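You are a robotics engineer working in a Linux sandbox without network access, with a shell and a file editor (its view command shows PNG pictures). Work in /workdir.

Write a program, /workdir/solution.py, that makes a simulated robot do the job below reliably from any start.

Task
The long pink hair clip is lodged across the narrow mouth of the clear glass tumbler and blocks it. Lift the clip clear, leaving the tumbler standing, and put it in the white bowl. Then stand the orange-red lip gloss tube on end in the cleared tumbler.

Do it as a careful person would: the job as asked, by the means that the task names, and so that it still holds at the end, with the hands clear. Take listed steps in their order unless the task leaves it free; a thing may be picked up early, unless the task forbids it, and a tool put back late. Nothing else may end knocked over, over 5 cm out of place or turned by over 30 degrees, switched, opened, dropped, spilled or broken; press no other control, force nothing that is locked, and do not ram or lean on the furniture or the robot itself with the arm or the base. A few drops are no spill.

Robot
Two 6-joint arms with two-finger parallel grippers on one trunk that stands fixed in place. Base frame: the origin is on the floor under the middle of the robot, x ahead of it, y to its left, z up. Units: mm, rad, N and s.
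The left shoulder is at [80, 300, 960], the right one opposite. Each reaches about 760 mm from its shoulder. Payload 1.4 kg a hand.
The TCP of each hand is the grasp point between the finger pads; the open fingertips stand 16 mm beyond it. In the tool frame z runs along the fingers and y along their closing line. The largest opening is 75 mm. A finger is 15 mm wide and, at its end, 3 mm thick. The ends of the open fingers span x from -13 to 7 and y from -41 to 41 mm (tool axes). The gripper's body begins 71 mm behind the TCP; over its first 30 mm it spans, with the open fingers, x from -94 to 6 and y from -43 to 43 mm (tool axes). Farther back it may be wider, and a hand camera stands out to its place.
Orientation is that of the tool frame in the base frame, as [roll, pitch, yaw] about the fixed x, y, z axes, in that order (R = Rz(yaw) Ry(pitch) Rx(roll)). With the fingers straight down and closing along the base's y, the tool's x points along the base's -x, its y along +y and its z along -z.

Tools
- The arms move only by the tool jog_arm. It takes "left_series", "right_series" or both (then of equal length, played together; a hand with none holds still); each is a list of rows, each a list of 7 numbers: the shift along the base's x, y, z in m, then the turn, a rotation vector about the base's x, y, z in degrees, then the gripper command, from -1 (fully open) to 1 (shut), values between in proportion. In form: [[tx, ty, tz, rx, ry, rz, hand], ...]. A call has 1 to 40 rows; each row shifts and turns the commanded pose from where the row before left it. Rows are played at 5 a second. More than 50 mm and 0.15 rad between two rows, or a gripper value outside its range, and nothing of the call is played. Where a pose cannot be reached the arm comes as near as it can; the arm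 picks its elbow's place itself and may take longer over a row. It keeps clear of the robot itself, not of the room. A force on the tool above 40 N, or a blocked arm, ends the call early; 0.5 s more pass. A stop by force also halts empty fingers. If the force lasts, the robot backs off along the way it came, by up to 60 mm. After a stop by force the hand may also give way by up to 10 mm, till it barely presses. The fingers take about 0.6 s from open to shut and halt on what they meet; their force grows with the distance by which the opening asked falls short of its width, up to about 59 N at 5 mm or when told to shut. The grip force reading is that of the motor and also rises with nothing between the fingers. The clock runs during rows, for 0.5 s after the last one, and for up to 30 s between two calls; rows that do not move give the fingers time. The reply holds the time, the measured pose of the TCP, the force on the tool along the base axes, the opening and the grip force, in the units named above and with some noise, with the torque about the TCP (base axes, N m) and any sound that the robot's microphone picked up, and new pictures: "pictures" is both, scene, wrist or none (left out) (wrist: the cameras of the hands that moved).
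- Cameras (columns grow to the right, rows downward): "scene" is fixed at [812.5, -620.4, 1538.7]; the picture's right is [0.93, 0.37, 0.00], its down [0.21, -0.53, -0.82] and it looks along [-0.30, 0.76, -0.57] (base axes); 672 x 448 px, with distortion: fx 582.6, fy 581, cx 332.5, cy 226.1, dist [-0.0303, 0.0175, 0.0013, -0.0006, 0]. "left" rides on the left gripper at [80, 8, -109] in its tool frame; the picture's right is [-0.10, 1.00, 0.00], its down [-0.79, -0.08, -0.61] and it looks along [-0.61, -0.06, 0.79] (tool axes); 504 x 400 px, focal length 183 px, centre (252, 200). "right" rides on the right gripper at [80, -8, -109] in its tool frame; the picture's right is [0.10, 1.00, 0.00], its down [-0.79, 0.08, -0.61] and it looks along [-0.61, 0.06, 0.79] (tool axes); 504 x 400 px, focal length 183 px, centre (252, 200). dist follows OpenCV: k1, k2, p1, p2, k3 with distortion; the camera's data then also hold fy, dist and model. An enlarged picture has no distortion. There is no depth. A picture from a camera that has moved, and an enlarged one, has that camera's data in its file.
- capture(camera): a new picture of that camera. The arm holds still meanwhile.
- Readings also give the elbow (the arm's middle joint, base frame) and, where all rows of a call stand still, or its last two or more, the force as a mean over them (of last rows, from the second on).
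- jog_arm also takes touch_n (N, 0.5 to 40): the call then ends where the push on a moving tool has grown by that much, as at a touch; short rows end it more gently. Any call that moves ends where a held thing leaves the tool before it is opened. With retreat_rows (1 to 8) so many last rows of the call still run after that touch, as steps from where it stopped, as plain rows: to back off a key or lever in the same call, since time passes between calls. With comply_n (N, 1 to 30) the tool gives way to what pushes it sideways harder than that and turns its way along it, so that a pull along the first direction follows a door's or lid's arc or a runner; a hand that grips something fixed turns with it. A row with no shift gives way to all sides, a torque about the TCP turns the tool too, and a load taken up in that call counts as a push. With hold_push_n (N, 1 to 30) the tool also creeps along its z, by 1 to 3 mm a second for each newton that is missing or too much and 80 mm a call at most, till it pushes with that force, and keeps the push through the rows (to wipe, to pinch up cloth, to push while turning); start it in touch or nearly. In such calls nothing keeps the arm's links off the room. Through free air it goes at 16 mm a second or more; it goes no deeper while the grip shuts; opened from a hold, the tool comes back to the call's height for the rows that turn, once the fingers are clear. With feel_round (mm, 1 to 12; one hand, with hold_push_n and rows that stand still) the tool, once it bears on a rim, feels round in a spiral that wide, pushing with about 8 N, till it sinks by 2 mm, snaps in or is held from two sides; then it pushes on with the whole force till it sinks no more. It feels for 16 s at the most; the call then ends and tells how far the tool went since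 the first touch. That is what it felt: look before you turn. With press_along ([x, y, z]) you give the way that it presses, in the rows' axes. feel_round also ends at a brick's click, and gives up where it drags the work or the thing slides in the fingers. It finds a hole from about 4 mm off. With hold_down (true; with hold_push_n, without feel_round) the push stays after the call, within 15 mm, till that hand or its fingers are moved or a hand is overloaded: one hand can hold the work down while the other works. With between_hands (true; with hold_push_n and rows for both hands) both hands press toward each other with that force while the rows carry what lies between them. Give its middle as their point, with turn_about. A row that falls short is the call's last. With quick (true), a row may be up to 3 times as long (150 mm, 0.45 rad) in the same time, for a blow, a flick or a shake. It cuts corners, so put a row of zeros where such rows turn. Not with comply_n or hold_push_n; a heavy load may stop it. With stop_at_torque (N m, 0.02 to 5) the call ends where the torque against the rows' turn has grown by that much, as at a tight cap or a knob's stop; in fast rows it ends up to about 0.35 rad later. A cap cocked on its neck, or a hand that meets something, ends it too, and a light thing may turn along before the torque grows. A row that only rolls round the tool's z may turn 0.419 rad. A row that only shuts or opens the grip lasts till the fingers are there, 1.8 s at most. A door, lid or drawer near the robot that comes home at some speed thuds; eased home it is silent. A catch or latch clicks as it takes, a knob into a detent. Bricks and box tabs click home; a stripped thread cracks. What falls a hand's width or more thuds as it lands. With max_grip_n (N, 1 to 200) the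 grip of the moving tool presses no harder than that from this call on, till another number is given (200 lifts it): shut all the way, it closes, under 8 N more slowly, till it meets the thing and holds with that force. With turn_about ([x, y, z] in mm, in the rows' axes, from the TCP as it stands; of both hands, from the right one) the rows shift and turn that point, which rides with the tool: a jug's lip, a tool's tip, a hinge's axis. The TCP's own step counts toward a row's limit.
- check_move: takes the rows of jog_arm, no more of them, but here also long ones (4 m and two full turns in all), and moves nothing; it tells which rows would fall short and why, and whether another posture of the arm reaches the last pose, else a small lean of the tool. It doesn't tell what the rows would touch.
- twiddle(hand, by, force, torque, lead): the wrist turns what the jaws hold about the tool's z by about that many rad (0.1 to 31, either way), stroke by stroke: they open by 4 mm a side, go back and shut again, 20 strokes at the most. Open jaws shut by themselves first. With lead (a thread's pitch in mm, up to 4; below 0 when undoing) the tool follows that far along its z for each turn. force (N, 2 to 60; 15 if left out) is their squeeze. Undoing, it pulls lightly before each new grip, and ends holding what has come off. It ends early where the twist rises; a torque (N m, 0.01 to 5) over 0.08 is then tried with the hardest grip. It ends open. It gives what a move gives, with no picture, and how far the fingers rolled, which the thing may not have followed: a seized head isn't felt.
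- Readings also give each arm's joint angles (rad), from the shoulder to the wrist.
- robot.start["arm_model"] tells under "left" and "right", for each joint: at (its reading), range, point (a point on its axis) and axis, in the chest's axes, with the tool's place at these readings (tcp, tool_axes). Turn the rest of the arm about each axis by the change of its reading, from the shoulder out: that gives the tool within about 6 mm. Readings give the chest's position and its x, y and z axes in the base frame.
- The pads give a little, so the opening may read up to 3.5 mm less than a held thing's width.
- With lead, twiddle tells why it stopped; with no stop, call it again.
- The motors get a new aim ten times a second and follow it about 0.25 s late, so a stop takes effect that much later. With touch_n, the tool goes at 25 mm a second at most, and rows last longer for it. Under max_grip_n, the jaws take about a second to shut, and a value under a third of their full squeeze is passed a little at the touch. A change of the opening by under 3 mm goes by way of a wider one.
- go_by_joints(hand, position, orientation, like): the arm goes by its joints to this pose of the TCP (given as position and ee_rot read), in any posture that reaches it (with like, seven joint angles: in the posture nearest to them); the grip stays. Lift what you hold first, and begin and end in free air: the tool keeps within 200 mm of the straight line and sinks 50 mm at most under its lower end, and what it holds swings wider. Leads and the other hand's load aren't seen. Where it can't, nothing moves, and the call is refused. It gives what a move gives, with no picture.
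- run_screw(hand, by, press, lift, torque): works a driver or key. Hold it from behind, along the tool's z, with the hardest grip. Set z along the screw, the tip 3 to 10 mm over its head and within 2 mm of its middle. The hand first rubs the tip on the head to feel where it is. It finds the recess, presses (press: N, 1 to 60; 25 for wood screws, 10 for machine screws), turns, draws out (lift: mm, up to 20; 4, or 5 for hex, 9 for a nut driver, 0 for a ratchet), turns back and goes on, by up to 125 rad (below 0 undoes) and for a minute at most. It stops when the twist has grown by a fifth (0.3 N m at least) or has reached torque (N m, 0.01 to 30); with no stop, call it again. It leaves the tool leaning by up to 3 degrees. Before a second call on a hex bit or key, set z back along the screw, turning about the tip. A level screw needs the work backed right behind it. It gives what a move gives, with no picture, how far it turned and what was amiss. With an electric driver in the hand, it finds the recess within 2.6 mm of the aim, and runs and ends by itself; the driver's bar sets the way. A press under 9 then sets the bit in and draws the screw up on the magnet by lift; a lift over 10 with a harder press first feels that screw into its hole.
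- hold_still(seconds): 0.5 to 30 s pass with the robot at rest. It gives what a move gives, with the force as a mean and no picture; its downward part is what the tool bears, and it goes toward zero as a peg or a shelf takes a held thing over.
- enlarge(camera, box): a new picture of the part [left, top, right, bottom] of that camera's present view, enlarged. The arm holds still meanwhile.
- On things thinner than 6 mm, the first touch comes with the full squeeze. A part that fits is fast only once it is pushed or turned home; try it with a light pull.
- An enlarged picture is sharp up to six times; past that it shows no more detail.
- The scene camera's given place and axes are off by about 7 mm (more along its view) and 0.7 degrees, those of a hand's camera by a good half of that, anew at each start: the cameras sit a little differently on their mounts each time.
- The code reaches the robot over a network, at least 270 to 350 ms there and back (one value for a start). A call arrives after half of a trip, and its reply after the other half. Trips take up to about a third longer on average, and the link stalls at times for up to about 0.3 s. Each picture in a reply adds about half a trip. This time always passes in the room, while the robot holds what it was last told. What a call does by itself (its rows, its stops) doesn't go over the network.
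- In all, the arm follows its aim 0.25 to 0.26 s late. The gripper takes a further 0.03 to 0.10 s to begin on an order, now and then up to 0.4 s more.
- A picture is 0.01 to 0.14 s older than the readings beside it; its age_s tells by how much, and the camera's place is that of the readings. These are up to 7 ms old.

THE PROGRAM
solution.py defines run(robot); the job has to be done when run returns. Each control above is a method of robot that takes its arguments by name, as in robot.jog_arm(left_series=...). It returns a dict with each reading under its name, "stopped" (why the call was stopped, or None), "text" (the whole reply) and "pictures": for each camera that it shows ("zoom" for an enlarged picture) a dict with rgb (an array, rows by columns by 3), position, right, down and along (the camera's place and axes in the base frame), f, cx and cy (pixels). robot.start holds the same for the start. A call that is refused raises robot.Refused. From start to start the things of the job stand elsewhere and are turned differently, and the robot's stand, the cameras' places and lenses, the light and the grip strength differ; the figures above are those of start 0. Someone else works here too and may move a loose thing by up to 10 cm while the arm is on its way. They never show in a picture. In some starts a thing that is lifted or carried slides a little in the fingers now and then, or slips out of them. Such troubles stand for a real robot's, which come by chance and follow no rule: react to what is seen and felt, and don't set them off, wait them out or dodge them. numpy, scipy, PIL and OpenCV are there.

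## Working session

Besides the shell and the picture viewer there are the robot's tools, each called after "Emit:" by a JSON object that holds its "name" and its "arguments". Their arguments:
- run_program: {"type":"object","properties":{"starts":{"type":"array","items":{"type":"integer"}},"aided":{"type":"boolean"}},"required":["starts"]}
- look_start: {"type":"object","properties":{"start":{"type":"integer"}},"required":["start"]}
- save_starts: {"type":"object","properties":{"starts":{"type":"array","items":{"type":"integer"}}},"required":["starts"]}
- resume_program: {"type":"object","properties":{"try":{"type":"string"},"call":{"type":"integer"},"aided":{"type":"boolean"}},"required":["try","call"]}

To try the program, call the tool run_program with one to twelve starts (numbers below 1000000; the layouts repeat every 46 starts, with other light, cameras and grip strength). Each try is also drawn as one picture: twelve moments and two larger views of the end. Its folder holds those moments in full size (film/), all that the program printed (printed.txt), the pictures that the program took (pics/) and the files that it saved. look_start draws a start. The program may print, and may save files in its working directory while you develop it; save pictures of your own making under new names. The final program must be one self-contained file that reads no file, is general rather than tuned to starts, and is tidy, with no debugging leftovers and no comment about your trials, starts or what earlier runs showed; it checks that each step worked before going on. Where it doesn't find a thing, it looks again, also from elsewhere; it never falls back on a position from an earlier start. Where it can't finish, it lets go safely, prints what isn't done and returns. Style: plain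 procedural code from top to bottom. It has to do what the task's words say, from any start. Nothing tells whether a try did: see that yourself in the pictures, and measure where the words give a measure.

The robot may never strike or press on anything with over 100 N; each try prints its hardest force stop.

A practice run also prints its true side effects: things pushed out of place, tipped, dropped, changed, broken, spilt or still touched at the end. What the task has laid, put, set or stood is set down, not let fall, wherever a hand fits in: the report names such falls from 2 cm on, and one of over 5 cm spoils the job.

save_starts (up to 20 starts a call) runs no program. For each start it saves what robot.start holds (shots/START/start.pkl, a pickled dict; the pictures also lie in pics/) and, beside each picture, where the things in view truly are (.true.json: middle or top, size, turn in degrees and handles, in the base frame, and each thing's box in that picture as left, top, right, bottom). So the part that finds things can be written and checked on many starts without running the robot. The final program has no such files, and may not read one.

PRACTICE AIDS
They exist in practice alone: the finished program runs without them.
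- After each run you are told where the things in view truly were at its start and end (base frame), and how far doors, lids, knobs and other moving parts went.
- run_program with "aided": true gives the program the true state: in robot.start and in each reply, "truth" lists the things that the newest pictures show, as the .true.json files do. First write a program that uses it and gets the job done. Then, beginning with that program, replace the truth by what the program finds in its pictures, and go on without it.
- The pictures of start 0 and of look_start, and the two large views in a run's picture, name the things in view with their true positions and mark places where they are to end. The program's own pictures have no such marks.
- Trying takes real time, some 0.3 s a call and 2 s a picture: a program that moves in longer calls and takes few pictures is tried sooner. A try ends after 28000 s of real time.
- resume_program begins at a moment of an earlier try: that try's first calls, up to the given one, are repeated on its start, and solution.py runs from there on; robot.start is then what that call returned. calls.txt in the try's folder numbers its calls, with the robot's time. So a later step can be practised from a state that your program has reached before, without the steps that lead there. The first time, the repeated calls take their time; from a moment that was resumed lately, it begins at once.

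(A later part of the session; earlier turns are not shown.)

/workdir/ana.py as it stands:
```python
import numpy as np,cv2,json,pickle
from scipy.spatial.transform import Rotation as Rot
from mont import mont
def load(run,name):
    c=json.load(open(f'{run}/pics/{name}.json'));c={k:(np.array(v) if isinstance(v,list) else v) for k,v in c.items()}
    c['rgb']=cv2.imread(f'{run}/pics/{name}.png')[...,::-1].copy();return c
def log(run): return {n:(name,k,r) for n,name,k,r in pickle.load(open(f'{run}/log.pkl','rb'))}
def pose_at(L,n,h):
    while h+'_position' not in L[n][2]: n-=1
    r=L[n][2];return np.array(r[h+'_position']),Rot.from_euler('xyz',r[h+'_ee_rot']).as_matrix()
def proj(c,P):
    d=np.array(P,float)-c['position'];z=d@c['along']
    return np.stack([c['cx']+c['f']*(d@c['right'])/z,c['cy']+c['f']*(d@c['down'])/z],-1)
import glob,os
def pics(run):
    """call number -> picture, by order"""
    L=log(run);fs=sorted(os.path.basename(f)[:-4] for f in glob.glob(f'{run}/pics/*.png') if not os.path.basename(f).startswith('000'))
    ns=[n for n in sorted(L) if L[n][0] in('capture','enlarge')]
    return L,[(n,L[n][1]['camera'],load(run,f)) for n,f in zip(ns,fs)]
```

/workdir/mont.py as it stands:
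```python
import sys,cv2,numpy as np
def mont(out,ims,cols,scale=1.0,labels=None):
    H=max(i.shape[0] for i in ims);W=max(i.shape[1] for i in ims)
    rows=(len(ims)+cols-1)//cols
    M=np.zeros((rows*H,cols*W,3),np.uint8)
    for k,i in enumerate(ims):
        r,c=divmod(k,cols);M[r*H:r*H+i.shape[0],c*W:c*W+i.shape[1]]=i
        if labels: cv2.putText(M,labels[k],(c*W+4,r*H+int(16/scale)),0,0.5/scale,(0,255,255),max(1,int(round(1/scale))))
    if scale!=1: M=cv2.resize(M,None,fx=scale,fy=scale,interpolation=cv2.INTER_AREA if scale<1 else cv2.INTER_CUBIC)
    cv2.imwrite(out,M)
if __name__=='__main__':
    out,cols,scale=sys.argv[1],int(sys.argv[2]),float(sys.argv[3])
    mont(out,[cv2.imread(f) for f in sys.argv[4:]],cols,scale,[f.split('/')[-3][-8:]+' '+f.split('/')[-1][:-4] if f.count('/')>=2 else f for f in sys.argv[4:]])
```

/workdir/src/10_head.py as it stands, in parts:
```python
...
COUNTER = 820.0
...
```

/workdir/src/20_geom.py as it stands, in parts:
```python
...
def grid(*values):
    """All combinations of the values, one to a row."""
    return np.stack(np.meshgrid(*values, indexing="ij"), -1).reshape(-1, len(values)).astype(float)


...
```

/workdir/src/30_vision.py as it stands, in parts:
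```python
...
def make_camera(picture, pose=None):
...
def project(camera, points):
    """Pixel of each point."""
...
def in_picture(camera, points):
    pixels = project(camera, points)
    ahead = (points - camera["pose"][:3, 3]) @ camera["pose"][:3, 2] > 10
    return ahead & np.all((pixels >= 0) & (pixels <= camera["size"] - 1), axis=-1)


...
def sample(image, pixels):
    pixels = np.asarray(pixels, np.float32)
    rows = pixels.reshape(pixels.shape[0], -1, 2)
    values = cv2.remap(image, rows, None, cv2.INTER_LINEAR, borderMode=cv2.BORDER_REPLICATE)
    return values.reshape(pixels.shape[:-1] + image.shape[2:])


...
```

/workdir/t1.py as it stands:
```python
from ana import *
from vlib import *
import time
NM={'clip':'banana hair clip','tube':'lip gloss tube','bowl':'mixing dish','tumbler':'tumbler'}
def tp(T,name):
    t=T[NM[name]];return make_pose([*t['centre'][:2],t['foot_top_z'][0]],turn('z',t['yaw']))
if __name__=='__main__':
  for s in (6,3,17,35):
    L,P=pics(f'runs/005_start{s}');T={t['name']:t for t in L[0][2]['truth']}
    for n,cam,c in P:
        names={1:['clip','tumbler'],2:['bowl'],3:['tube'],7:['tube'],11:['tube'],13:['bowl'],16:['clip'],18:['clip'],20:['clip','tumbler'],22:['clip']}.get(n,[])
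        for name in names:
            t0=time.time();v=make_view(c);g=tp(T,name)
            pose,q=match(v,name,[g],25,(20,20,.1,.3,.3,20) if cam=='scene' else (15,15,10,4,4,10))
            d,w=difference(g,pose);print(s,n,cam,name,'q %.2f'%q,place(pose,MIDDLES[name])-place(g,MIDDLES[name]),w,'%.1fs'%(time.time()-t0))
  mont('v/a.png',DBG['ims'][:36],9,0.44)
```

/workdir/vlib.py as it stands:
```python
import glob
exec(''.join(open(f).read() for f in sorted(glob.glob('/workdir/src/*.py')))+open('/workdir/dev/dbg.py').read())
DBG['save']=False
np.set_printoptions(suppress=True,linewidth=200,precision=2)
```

```bash
cd /workdir; cat > fits.py <<'E'
import sys,cv2
from mont import mont
# usage: fits.py cols scale run:n,n,n-n ...
ims=[]
for a in sys.argv[3:]:
    r,ns=a.split(':')
    for n in ns.split(','):
        lo,hi=(n.split('-')+[n])[:2]
        for k in range(int(lo),int(hi)+1): ims.append(cv2.imread('runs/%s_start%s/fit_%03d.jpg'%(*r.split('_'),k)))
mont('v/a.png',ims,int(sys.argv[1]),float(sys.argv[2]))
E
head -22 runs/008_start1/debug.txt; echo; head -24 runs/008_start13/debug.txt; echo;  grep -v "scene" runs/008_start15/debug.txt | head -44; echo; grep -v scene runs/008_start32/debug.txt | head -32
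```

```text
[4 5s] fit 1 scene bowl 0.97 at [744.  45. 844.] lean 0.0 err [ 9.4 -9.8  0.5] true tilt 0 foot 820.0
[6 5s]    poor fit 2 tube 0.40
[6 5s]    poor fit 3 tube 0.46
[6 5s]    poor fit 4 tube 0.46
[9 10s] fit 5 left tube 0.97 at [ 681. -123.  850.] lean 0.0 err [-9.5 -2.9  0.1] true tilt 0 foot 820.0
[11 10s] fit 6 scene clip 0.83 at [639. 282. 921.] lean 0.0 err [  8.  -13.   -0.8] true tilt 0 foot 912.0 dyaw 1
[12 10s] fit 7 scene tumbler 0.52 at [642. 278. 866.] lean 0.0 err [  6.9 -14.1   0.1] true tilt 0 foot 820.0
[12 10s] PLAN clip left bowl 8.52 open 49 [-4. 13. 24.] tilt 49 side 23 bend 70 | tilt 65 side 2 bend 25 [751.  33. 856.] [-19. -20.]
[14 19s] mount left [  75.2    6.2 -106.8] 0.87
[16 23s] fit 9 left bowl 0.95 at [734.  48. 844.] lean 0.0 err [-0.5 -6.6  0.5] true tilt 0 foot 820.0
[18 26s] fit 10 left clip 0.92 at [628. 295. 924.] lean 0.0 err [-3.  -0.1  1.5] true tilt 0 foot 912.0 dyaw 2
[19 26s] fit 11 left tumbler 0.48 at [631. 293. 867.] lean 0.0 err [-4.5  0.6  0.6] true tilt 0 foot 820.0
[19 26s] PLAN clip left bowl 6.01 open 44 [-0. 25. 14.] tilt 75 side 0 bend 89 | tilt 55 side 0 bend 27 [721.  55. 852.] [ 0. 20.]
[21 35s] fit 12 left clip 0.94 at [626. 296. 922.] lean 0.0 err [-5.2  1.3  0. ] true tilt 0 foot 912.0 dyaw -1
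[23 38s]    poor fit 13 clip 0.40
[26 45s] fit 14 left clip 0.93 at [627. 293. 924.] lean 0.0 err [-4.3 -1.8  1.6] true tilt 0 foot 912.0 dyaw 2
[26 45s] PLAN clip left bowl 5.91 open 44 [-0. 25. 14.] tilt 75 side 0 bend 89 | tilt 55 side 0 bend 28 [720.  56. 852.] [ 0. 20.]
[28 53s] fit 15 left bowl 0.96 at [733.  52. 840.] lean 0.0 err [-1.9 -3.2 -2.9] true tilt 0 foot 820.0
[30 56s] fit 16 left clip 0.92 at [626. 296. 924.] lean 0.0 err [-4.8  0.8  1.8] true tilt 0 foot 912.0 dyaw 3
[31 56s] fit 17 left tumbler 0.51 at [633. 293. 863.] lean 0.0 err [-2.1  1.  -2.8] true tilt 0 foot 820.0
[31 56s] PLAN clip left bowl 6.05 open 46 [-1. 26. 15.] tilt 85 side 15 bend 100 | tilt 57 side -4 bend 34 [714.  47. 849.] [-18.  28.]
[33 68s] fit 18 left clip 0.87 at [620. 302. 920.] lean 0.0 err [-11.3   7.3  -1.6] true tilt 0 foot 912.0 dyaw -0

[4 5s] fit 1 scene bowl 0.66 at [741.  62. 844.] lean 0.0 err [  8.8 -14.    0.7] true tilt 0 foot 820.0
[6 5s] fit 2 scene tube 0.94 at [ 749. -138.  850.] lean 0.0 err [  8.8 -17.9   0.1] true tilt 0 foot 820.0
[8 5s] fit 3 scene clip 0.86 at [721. 197. 921.] lean 0.0 err [ 10.4 -13.3  -0.7] true tilt 0 foot 912.0 dyaw -0
[9 5s] fit 4 scene tumbler 0.47 at [718. 193. 866.] lean 0.0 err [  8.2 -11.5   0.2] true tilt 0 foot 820.0
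[9 5s] PLAN clip left bowl 9.55 open 52 [-11. -12.  28.] tilt 55 side -45 bend 31 | tilt 63 side -4 bend 31 [753.  69. 855.] [-35.  28.]
[11 13s] mount left [  79.1    8.8 -109.4] 0.86
[13 17s] fit 6 left bowl 0.97 at [731.  72. 843.] lean 0.0 err [-0.7 -3.6  0.1] true tilt 0 foot 820.0
[15 20s]    poor fit 7 clip 0.49
[17 20s]    poor fit 8 clip 0.05
[17 20s]    poor fit 9 clip 0.09
[17 20s]    poor fit 10 clip 0.45
[17 20s]    poor fit 11 clip 0.51
[19 20s] fit 12 scene clip 0.84 at [713. 206. 921.] lean 0.0 err [ 2.1 -3.7 -0.8] true tilt 0 foot 912.0 dyaw -0
[21 25s]    poor fit 13 clip 0.49
[23 25s]    poor fit 14 clip 0.05
[23 25s]    poor fit 15 clip 0.07
[23 25s]    poor fit 17 clip 0.29
[23 25s] fit 17 left clip 0.29 at [ 755. -225.  822.] lean 102.0 err [  44.2 -435.3 -100. ] true tilt 0 foot 912.0 dyaw 159
[25 32s]    poor fit 18 clip 0.25
[28 32s] fit 19 scene clip 0.86 at [713. 206. 921.] lean 0.0 err [ 2.1 -3.8 -0.7] true tilt 0 foot 912.0 dyaw -0

[9 5s] PLAN clip left bowl 7.71 open 42 [ 7.  3. 23.] tilt 49 side -22 bend 75 | tilt 67 side 16 bend 28 [787. 193. 858.] [ 37. -20.]
[11 14s] mount left [  82.2   10.1 -106.9] 0.74
[13 19s] fit 6 left bowl 0.97 at [788. 188. 843.] lean 0.0 err [ 4.5 -3.6 -0.3] true tilt 0 foot 820.0
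[15 22s] fit 7 left clip 0.91 at [605. 303. 924.] lean 0.0 err [4.5 1.9 1.8] true tilt 0 foot 912.0 dyaw -2
[16 22s] fit 8 left tumbler 0.45 at [605. 306. 867.] lean 0.0 err [3.  0.9 1.1] true tilt 0 foot 820.0
[16 22s] PLAN clip left bowl 9.75 open 42 [ 9. 13. 24.] tilt 52 side -30 bend 84 | tilt 66 side 9 bend 24 [794. 197. 858.] [ 37. -20.]
[18 30s] fit 9 left clip 0.87 at [603. 300. 921.] lean 0.0 err [ 3.  -1.2 -1. ] true tilt 0 foot 912.0 dyaw 0
[22 36s] fit 10 left clip 0.88 at [604. 301. 921.] lean 0.0 err [ 4.5 -0.1 -1.5] true tilt 0 foot 912.0 dyaw 1
[24 38s] before closing 11 at [604. 301. 921.] lean 0.0 err [ 4.5 -0.1 -1.5] true tilt 0 foot 912.0 dyaw 1 off goal [ 0.8 -0.4  0.3] [ 0.1  0.1 -0.6]
[25 40s] closed 16.00 21.70
[29 45s]    poor fit 12 clip 0.23
[29 45s] held 13 0.68 moved [19.9 -5.4  9.4] [ 10.2  26.1 -16. ] at [615. 286. 941.] lean 30.6 err [-2.9 -7.3  2.3] true tilt 38 foot 910.0 dyaw -5
[29 45s] release cost 6.62
[31 52s] fit 14 left bowl 0.99 at [794. 194. 842.] lean 0.0 err [10.7  2.1 -0.6] true tilt 0 foot 820.0
[33 54s] held 16 0.57 moved [ 2.9 -0.8  0.9] [ 2.1 -0.1 -2.8] at [784. 185. 943.] lean 47.4 err [ 3.3 23.6 17.4] true tilt 78 foot 886.0 dyaw -6
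[33 54s] release cost 8.76
[35 60s] fit 17 left bowl 0.64 at [793. 186. 839.] lean 0.0 err [10.2 -6.3 -3.6] true tilt 0 foot 820.0
[37 62s] held 19 0.57 moved [ 2.1  0.3 -0.9] [-0.6 -1.1 -1.2] at [754. 213. 958.] lean 40.6 err [  4.7 -23.4  28. ] true tilt 78 foot 884.0 dyaw -4
[37 62s] release cost inf
[39 65s] fit 20 left bowl 0.51 at [783. 183. 838.] lean 0.0 err [ 2.6 -6.4 -4.9] true tilt 0 foot 820.0
[41 67s] held 22 0.65 moved [ 2.  -0.7 -0.9] [ 2.9  0.1 -2.1] at [784. 191. 910.] lean 58.3 err [ -8.9 -32.   18. ] true tilt 96 foot 853.0 dyaw -6
[41 67s] release cost 2.60
[44 73s]   down 35.00 [ 9.1  1.2 38.5]
[45 74s]   down 29.47 [ 7.9  1.9 18.7]
[46 76s]   down 9.73 [ 7.7  1.8 18.4]
[52 83s] held 24 0.64 moved [ 1.1  0.2 -0.5] [ 1.2 -0.5 -1.3] at [779. 182. 909.] lean 59.8 err [ -6.3 -31.   15.3] true tilt 95 foot 857.0 dyaw -6
[52 83s] release cost 2.65
[54 85s]    poor fit 25 bowl 0.38
[57 91s] fit 27 left bowl 0.99 at [750. 156. 842.] lean 0.0 err [ 5.8  0.2 -0.7] true tilt 0 foot 820.0
[59 92s] held 29 0.63 moved [ 0.6 -1.4 -0.4] [ 2.2 -1.  -0.2] at [615.  36. 952.] lean 19.5 err [17.3 -5.2 31.3] true tilt 78 foot 874.0 dyaw -4
[59 92s] release cost 3.09
[61 98s] fit 30 left bowl 0.86 at [751. 155. 840.] lean 0.0 err [ 7.2 -1.4 -3. ] true tilt 0 foot 820.0
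[63 100s] held 32 0.58 moved [ 0.5 -0.2 -0.4] [ 1.2 -1.2 -1.6] at [743. 159. 952.] lean 60.7 err [-16.2 -15.3  10.5] true tilt 96 foot 905.0 dyaw -5
[63 100s] release cost 2.14
[65 104s]   down 35.00 [ 3.   1.7 32.2]
[66 106s]   down 23.18 [ 8.5  1.2 23.9]
[67 107s]   down 14.85 [ 8.2  1.2 22.1]
[72 114s] held 34 0.56 moved [ 1.  -0.3 -0.3] [ 1.4 -0.8 -0.7] at [743. 159. 911.] lean 60.9 err [-17.  -24.2   8.5] true tilt 102 foot 867.0 dyaw -4
[72 114s] release cost 2.41
[74 117s] fit 35 left bowl 0.57 at [740. 148. 841.] lean 0.0 err [ 7.7 -0.3 -2.5] true tilt 0 foot 820.0
[76 122s] fit 36 left bowl 0.98 at [734. 149. 841.] lean 0.0 err [ 4.1 -0.5 -1.5] true tilt 0 foot 820.0

[9 5s] PLAN clip left bowl 8.80 open 47 [ 8.  3. 19.] tilt 64 side -45 bend 33 | tilt 30 side -25 bend 48 [563.  72. 853.] [18. 28.]
[11 12s] mount left [  73.3    9.1 -106.7] 0.84
[13 16s] fit 6 left bowl 0.99 at [575.  81. 843.] lean 0.0 err [3.1 1.4 0.4] true tilt 0 foot 820.0
[15 20s] fit 7 left clip 0.87 at [737. 140. 923.] lean 0.0 err [-1.5  6.   1.1] true tilt 0 foot 912.0 dyaw -6
[16 20s] fit 8 left tumbler 0.63 at [748. 140. 865.] lean 0.0 err [ 6.3  2.1 -1.2] true tilt 0 foot 820.0
[16 20s] PLAN clip left bowl 6.92 open 45 [ 8.  3. 20.] tilt 60 side -45 bend 33 | tilt 26 side -22 bend 48 [562.  73. 853.] [18. 28.]
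[18 26s] fit 9 left clip 0.90 at [743. 133. 923.] lean 0.0 err [ 4.1 -1.4  1.4] true tilt 0 foot 912.0 dyaw -1
[21 30s] fit 10 left clip 0.91 at [745. 135. 921.] lean 0.0 err [ 5.6  1.2 -0.6] true tilt 0 foot 912.0 dyaw -0
[24 34s] before closing 11 at [745. 135. 921.] lean 0.0 err [ 5.6  1.2 -0.6] true tilt 0 foot 912.0 dyaw -0 off goal [ 0.1 -0.5 -1.1] [ 0.2  0.4 -0.3]
[25 37s] closed 16.40 22.10
[29 42s]    poor fit 12 clip 0.34
[29 42s] held 13 0.86 moved [ 0.  -4.8  4.5] [ 13.2   0.4 -19.4] at [752. 133. 961.] lean 23.6 err [ 5.4  4.2 -1.3] true tilt 25 foot 945.0 dyaw 0
[29 42s] release cost 1.48
[32 46s]    poor fit 14 clip 0.28
[32 46s] held 15 0.82 moved [ 7.3 -4.  22.7] [19.1 -6.1 -9. ] at [742. 117. 930.] lean 34.1 err [12.  15.9  3.8] true tilt 41 foot 901.0 dyaw -1
[32 46s] release cost 2.97
[34 51s] fit 16 left bowl 0.79 at [577.  78. 840.] lean 0.0 err [ 5.4 -1.8 -3.2] true tilt 0 foot 820.0
[36 52s]    poor fit 17 clip 0.34
[36 52s]    poor fit 18 clip 0.49
[36 52s] held 18 0.49 moved [0. 0. 0.] [0. 0. 0.] at [573.  75. 912.] lean 27.3 err [30.3 21.4 30.4] true tilt 57 foot 837.0 dyaw -3
[36 52s] release cost 1.92
[37 55s]   down 35.00 [-2.7  0.4 19.2]
[38 56s]   down 10.16 [-1.3  0.1 12.4]
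[39 57s]   down 3.50 [ 0.3 -1.3 12.6]
[40 58s]   down 3.60 [ 0.7 -1.2 12.3]
[41 59s]   down 3.50 [ 1.1 -0.5 12.4]
[42 60s]   down 3.50 [ 0.3 -0.5 11.3]
[43 60s] down 19 at [571.  71. 872.] lean 27.9 err [21.4  4.9 -3.2] true tilt 21 foot 857.0 dyaw -3 off goal [ 0.3 -0.5 11.3] [-0.  -0.3 -0. ]
[46 63s] released 20 at [571.  71. 872.] lean 27.9 err [14.4  1.9 13.8] true tilt 34 foot 824.0 dyaw -8
[49 69s]    poor fit 21 clip 0.43
[51 69s]    poor fit 22 clip 0.54
[51 69s]    poor fit 23 clip 0.51
```

```bash
cd /workdir && python3 fits.py 6 0.55 008_1:2,13,19 008_13:7,11,16,17 008_15:10,11,13,16,22 008_32:10,11,13,15,19,21
```

```text
(no output)
```

View /workdir/v/a.png

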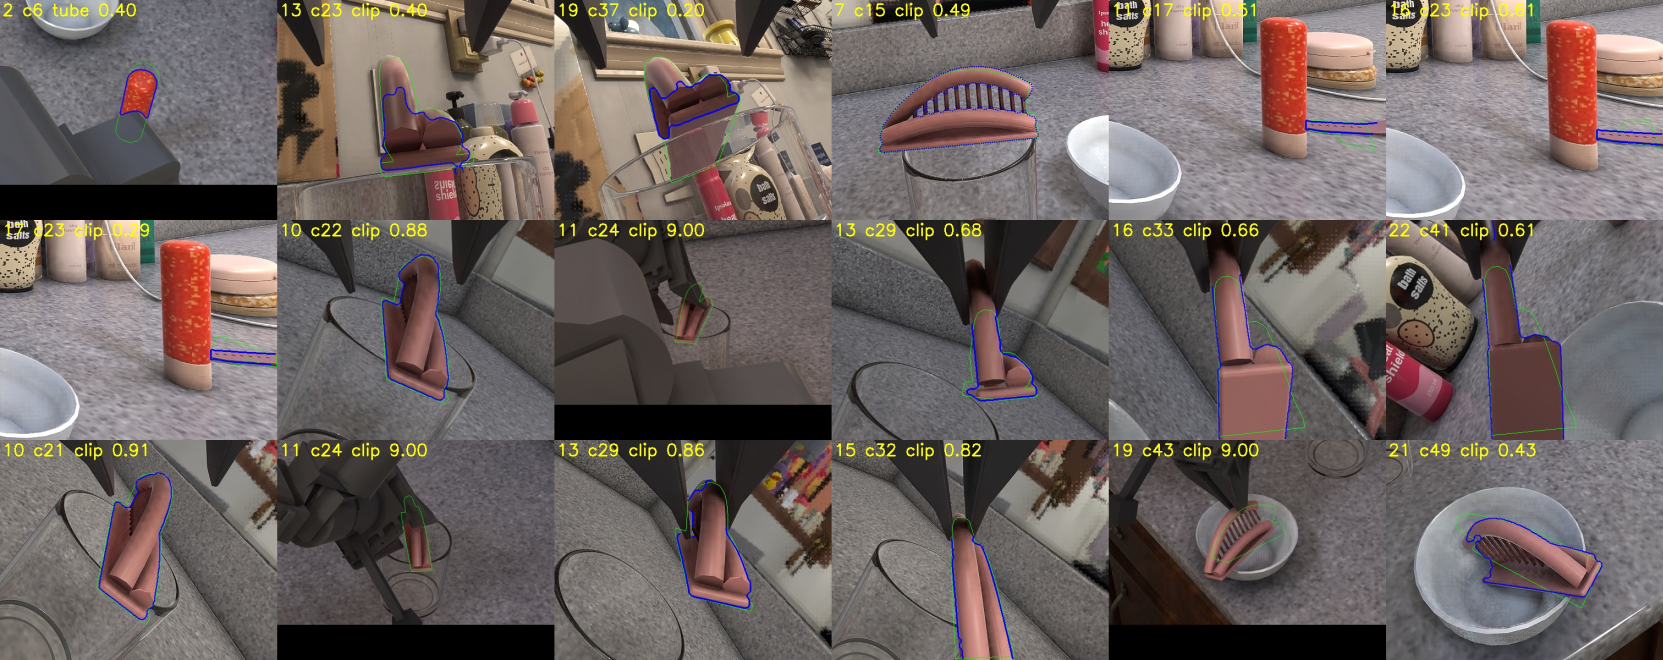

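```bash
cd /workdir && grep -v scene runs/008_start9/debug.txt | sed -n '6,24p'; grep -A30 "PLAN tube" runs/008_start9/debug.txt | tail -22 | cut -c1-170; python3 fits.py 3 1 008_32:13 008_15:13 008_9:$(grep held runs/008_start9/debug.txt | head -1 | awk '{print $4}')
```

```text
[17 16s] fit 7 left tumbler 0.47 at [656. 199. 868.] lean 0.0 err [-5.7  4.   2. ] true tilt 0 foot 820.0
[17 16s] PLAN clip left bowl 4.25 open 51 [-2.  2. 19.] tilt 45 side 30 bend 47 | tilt 56 side 9 bend 45 [687.  66. 856.] [-19. -20.]
[19 21s] mount left [  82.1    7.5 -105.3] 0.85
[21 25s] fit 9 left bowl 0.98 at [674.  74. 840.] lean 0.0 err [-2.8  0.1 -2.9] true tilt 0 foot 820.0
[23 27s]    poor fit 10 clip 0.52
[25 27s] fit 11 left clip 0.95 at [761. 173. 882.] lean 1.8 err [ 99.9 -27.3 -39.6] true tilt 0 foot 912.0 dyaw -41
[27 31s]    poor fit 12 clip 0.32
[29 31s]    poor fit 13 clip 0.13
[29 31s]    poor fit 14 clip 0.42
[29 31s]    poor fit 15 clip 0.55
[33 37s] fit 18 left clip 0.57 at [655. 201. 921.] lean 0.0 err [-5.5  1.2 -1. ] true tilt 0 foot 912.0 dyaw 4
[34 37s] fit 19 left tumbler 0.49 at [657. 199. 865.] lean 0.0 err [-5.4  3.7 -1.4] true tilt 0 foot 820.0
[34 37s] PLAN clip left bowl 3.05 open 51 [-2.  2. 17.] tilt 43 side 22 bend 39 | tilt 55 side -0 bend 47 [681.  60. 852.] [-19. -20.]
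[36 43s] fit 20 left clip 0.91 at [657. 205. 922.] lean 0.0 err [-4.5  5.   0.5] true tilt 0 foot 912.0 dyaw 2
[38 46s] fit 21 left clip 0.94 at [658. 204. 922.] lean 0.0 err [-3.4  4.5  0.2] true tilt 0 foot 912.0 dyaw 1
[41 49s] before closing 22 at [658. 204. 922.] lean 0.0 err [-3.4  4.5  0.2] true tilt 0 foot 912.0 dyaw 1 off goal [ 0.  -0.4  0.6] [-0.2 -0.2 -0.4]
[42 53s] closed 20.80 26.30
[45 56s]    poor fit 23 clip 0.54
[45 56s] held 24 0.80 moved [-3.1 -1.3 -1.9] [-16.6  -6.6   5.9] at [658. 202. 963.] lean 18.9 err [-5.1 -0.3 -1.4] true tilt 21 foot 950.0 dyaw -4
[91 121s] release cost 0.00
[93 125s]   down 35.00 [-0.2  0.6 67.5]
[94 126s]   down 35.00 [-0.5  0.3 33. ]
[95 128s]   down 23.98 [ 4.4 -0.3 24.8]
[96 129s]   down 15.78 [ 4.7  1.3 23.8]
[100 136s] held 38 0.86 moved [ 3.  -0.1  0.5] [0.1 2.8 0. ] at [658. 196. 954.] lean 3.5 err [-7.3  2.4 20.4] true tilt 5 foot 902.0
[100 136s] release cost 0.00
[102 138s] fit 39 scene tumbler 0.39 at [656. 198. 866.] lean 0.0 err [-6.3  3.1 -0. ] true tilt 0 foot 820.0
[104 140s] held 40 0.83 moved [ 2.8 -0.2  1.2] [ 0.3 -0.8 -0. ] at [665. 196. 985.] lean 2.1 err [-7.9  3.9 16.8] true tilt 10 foot 935.0
[104 140s] release cost 0.00
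[107 144s]   down 35.00 [-1.   0.3 72.6]
[108 146s]   down 35.00 [ 1.7 -0.1 38.6]
[109 147s]   down 29.60 [ 1.6 -0.5 19.2]
[110 148s]   down 10.16 [ 1.9  0.1 18.7]
[111 149s]   down 9.68 [ 1.6 -0.1 18.1]
[112 150s]   down 9.09 [ 2.8 -0.5 18. ]
[116 158s] held 41 0.87 moved [2.9 0.  0.6] [0.  0.9 0.1] at [660. 198. 956.] lean 1.8 err [-10.    4.8  13.9] true tilt 9 foot 909.0
[116 158s] release cost 0.00
[118 160s] fit 42 scene tumbler 0.36 at [656. 198. 866.] lean 0.0 err [-6.1  3.2 -0. ] true tilt 0 foot 820.0
[120 162s] held 43 0.85 moved [ 2.7 -0.2  1.3] [ 0.2 -1.1  0.1] at [662. 196. 975.] lean 1.3 err [-8.5  4.4 11. ] true tilt 11 foot 931.0
[120 162s] release cost 0.00
[123 167s]   down 35.00 [-2.1  0.3 76. ]
```

View /workdir/v/a.png

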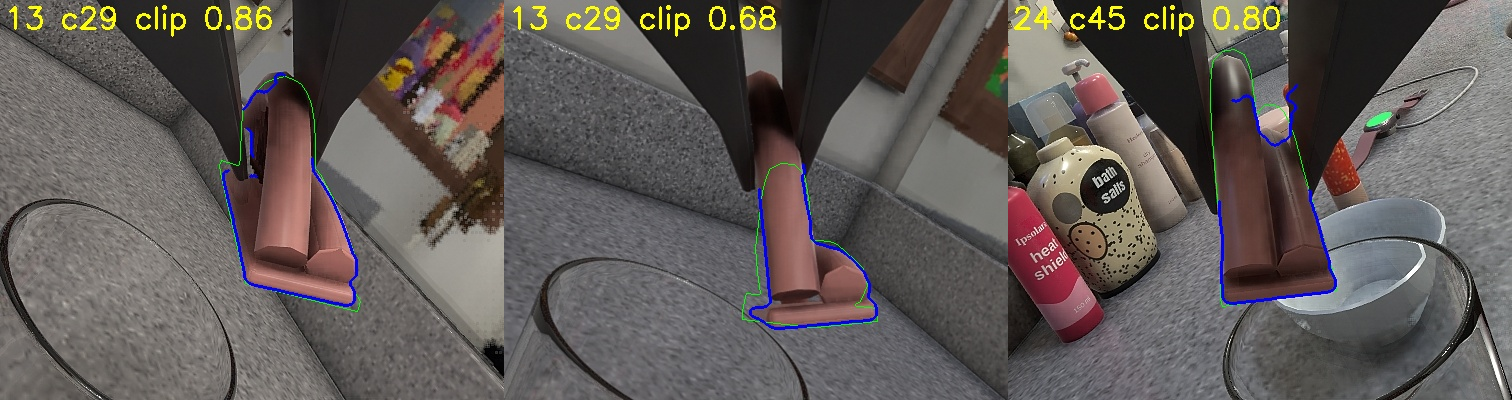

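```bash
cd /workdir && cat > t8.py <<'E'
from t1 import *
for run in ['007_start0','008_start1','008_start9','008_start15']:
    run='runs/'+run;L,P=pics(run)
    print(run)
    for cam in('left','scene'):
      out=[]
      for n,c in [(0,load(run,'000_'+cam))]+[(n,c) for n,k,c in P if k==cam][:9]:
        v=make_camera(c);sp=grid(np.arange(520,900,6),np.arange(-300,500,6),[COUNTER]);sp=sp[in_picture(v,sp)]
        if len(sp)>80:
            m=np.median(sample(c['rgb'].astype(np.float32),project(v,sp)),0);out.append('%d:%d %.2f %.2f'%(n,m[1],m[0]/m[1],m[2]/m[1]))
      print(cam,' | '.join(out))
E
python3 t8.py
```

```text
runs/007_start0
left 0:78 1.12 1.02 | 11:90 1.04 1.04 | 13:100 1.08 1.08 | 15:87 1.04 1.09 | 16:94 1.05 1.05 | 18:94 1.04 1.08 | 21:117 1.01 1.08 | 32:103 1.11 1.06 | 34:77 1.30 1.01
scene 0:101 1.00 1.12 | 3:101 1.00 1.12 | 4:110 1.02 1.10 | 5:100 1.01 1.12 | 6:107 1.02 1.12 | 7:101 1.00 1.11 | 8:93 1.01 1.10 | 9:100 1.00 1.11 | 26:86 1.01 1.10 | 40:80 1.08 1.05
runs/008_start1
left 0:77 1.12 1.03 | 8:128 1.08 1.02 | 9:110 1.13 1.02 | 14:71 1.22 0.92 | 16:116 1.07 1.04 | 18:97 1.10 1.01 | 19:98 1.14 1.00 | 21:111 1.08 1.02 | 26:104 1.07 1.02
scene 0:111 1.02 1.06 | 3:107 1.02 1.05 | 4:111 1.01 1.06 | 5:107 1.02 1.05 | 6:106 1.03 1.06 | 10:104 1.02 1.05 | 11:95 1.03 1.03 | 12:100 1.02 1.04
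runs/008_start9
left 0:99 1.06 1.00 | 7:141 1.02 1.01 | 8:107 1.02 1.02 | 11:119 1.02 1.01 | 12:121 1.08 1.01 | 17:105 1.03 1.01 | 19:94 1.01 0.99 | 21:116 1.01 1.02 | 23:112 1.04 0.99 | 24:118 1.03 1.02
scene 0:104 1.04 1.05 | 3:101 1.04 1.05 | 4:94 1.06 1.03 | 5:64 1.01 1.07 | 9:98 1.04 1.04 | 13:98 1.04 1.04 | 14:79 1.05 1.01 | 15:84 1.04 1.01 | 30:99 1.05 1.04 | 31:82 1.06 1.01
runs/008_start15
left 0:67 1.13 0.99 | 11:79 1.16 0.99 | 13:110 1.02 1.05 | 15:100 1.03 1.03 | 16:95 1.05 1.02 | 18:97 1.02 1.03 | 22:105 1.03 1.02 | 29:101 1.01 1.03 | 31:110 1.01 1.04
scene 0:102 1.12 0.99 | 3:99 1.13 0.99 | 4:95 1.12 0.99 | 5:99 1.13 0.99 | 6:98 1.14 1.00 | 7:99 1.13 0.99 | 8:82 1.14 0.96 | 9:84 1.13 0.97 | 24:83 1.15 0.97 | 55:86 1.14 0.98
```

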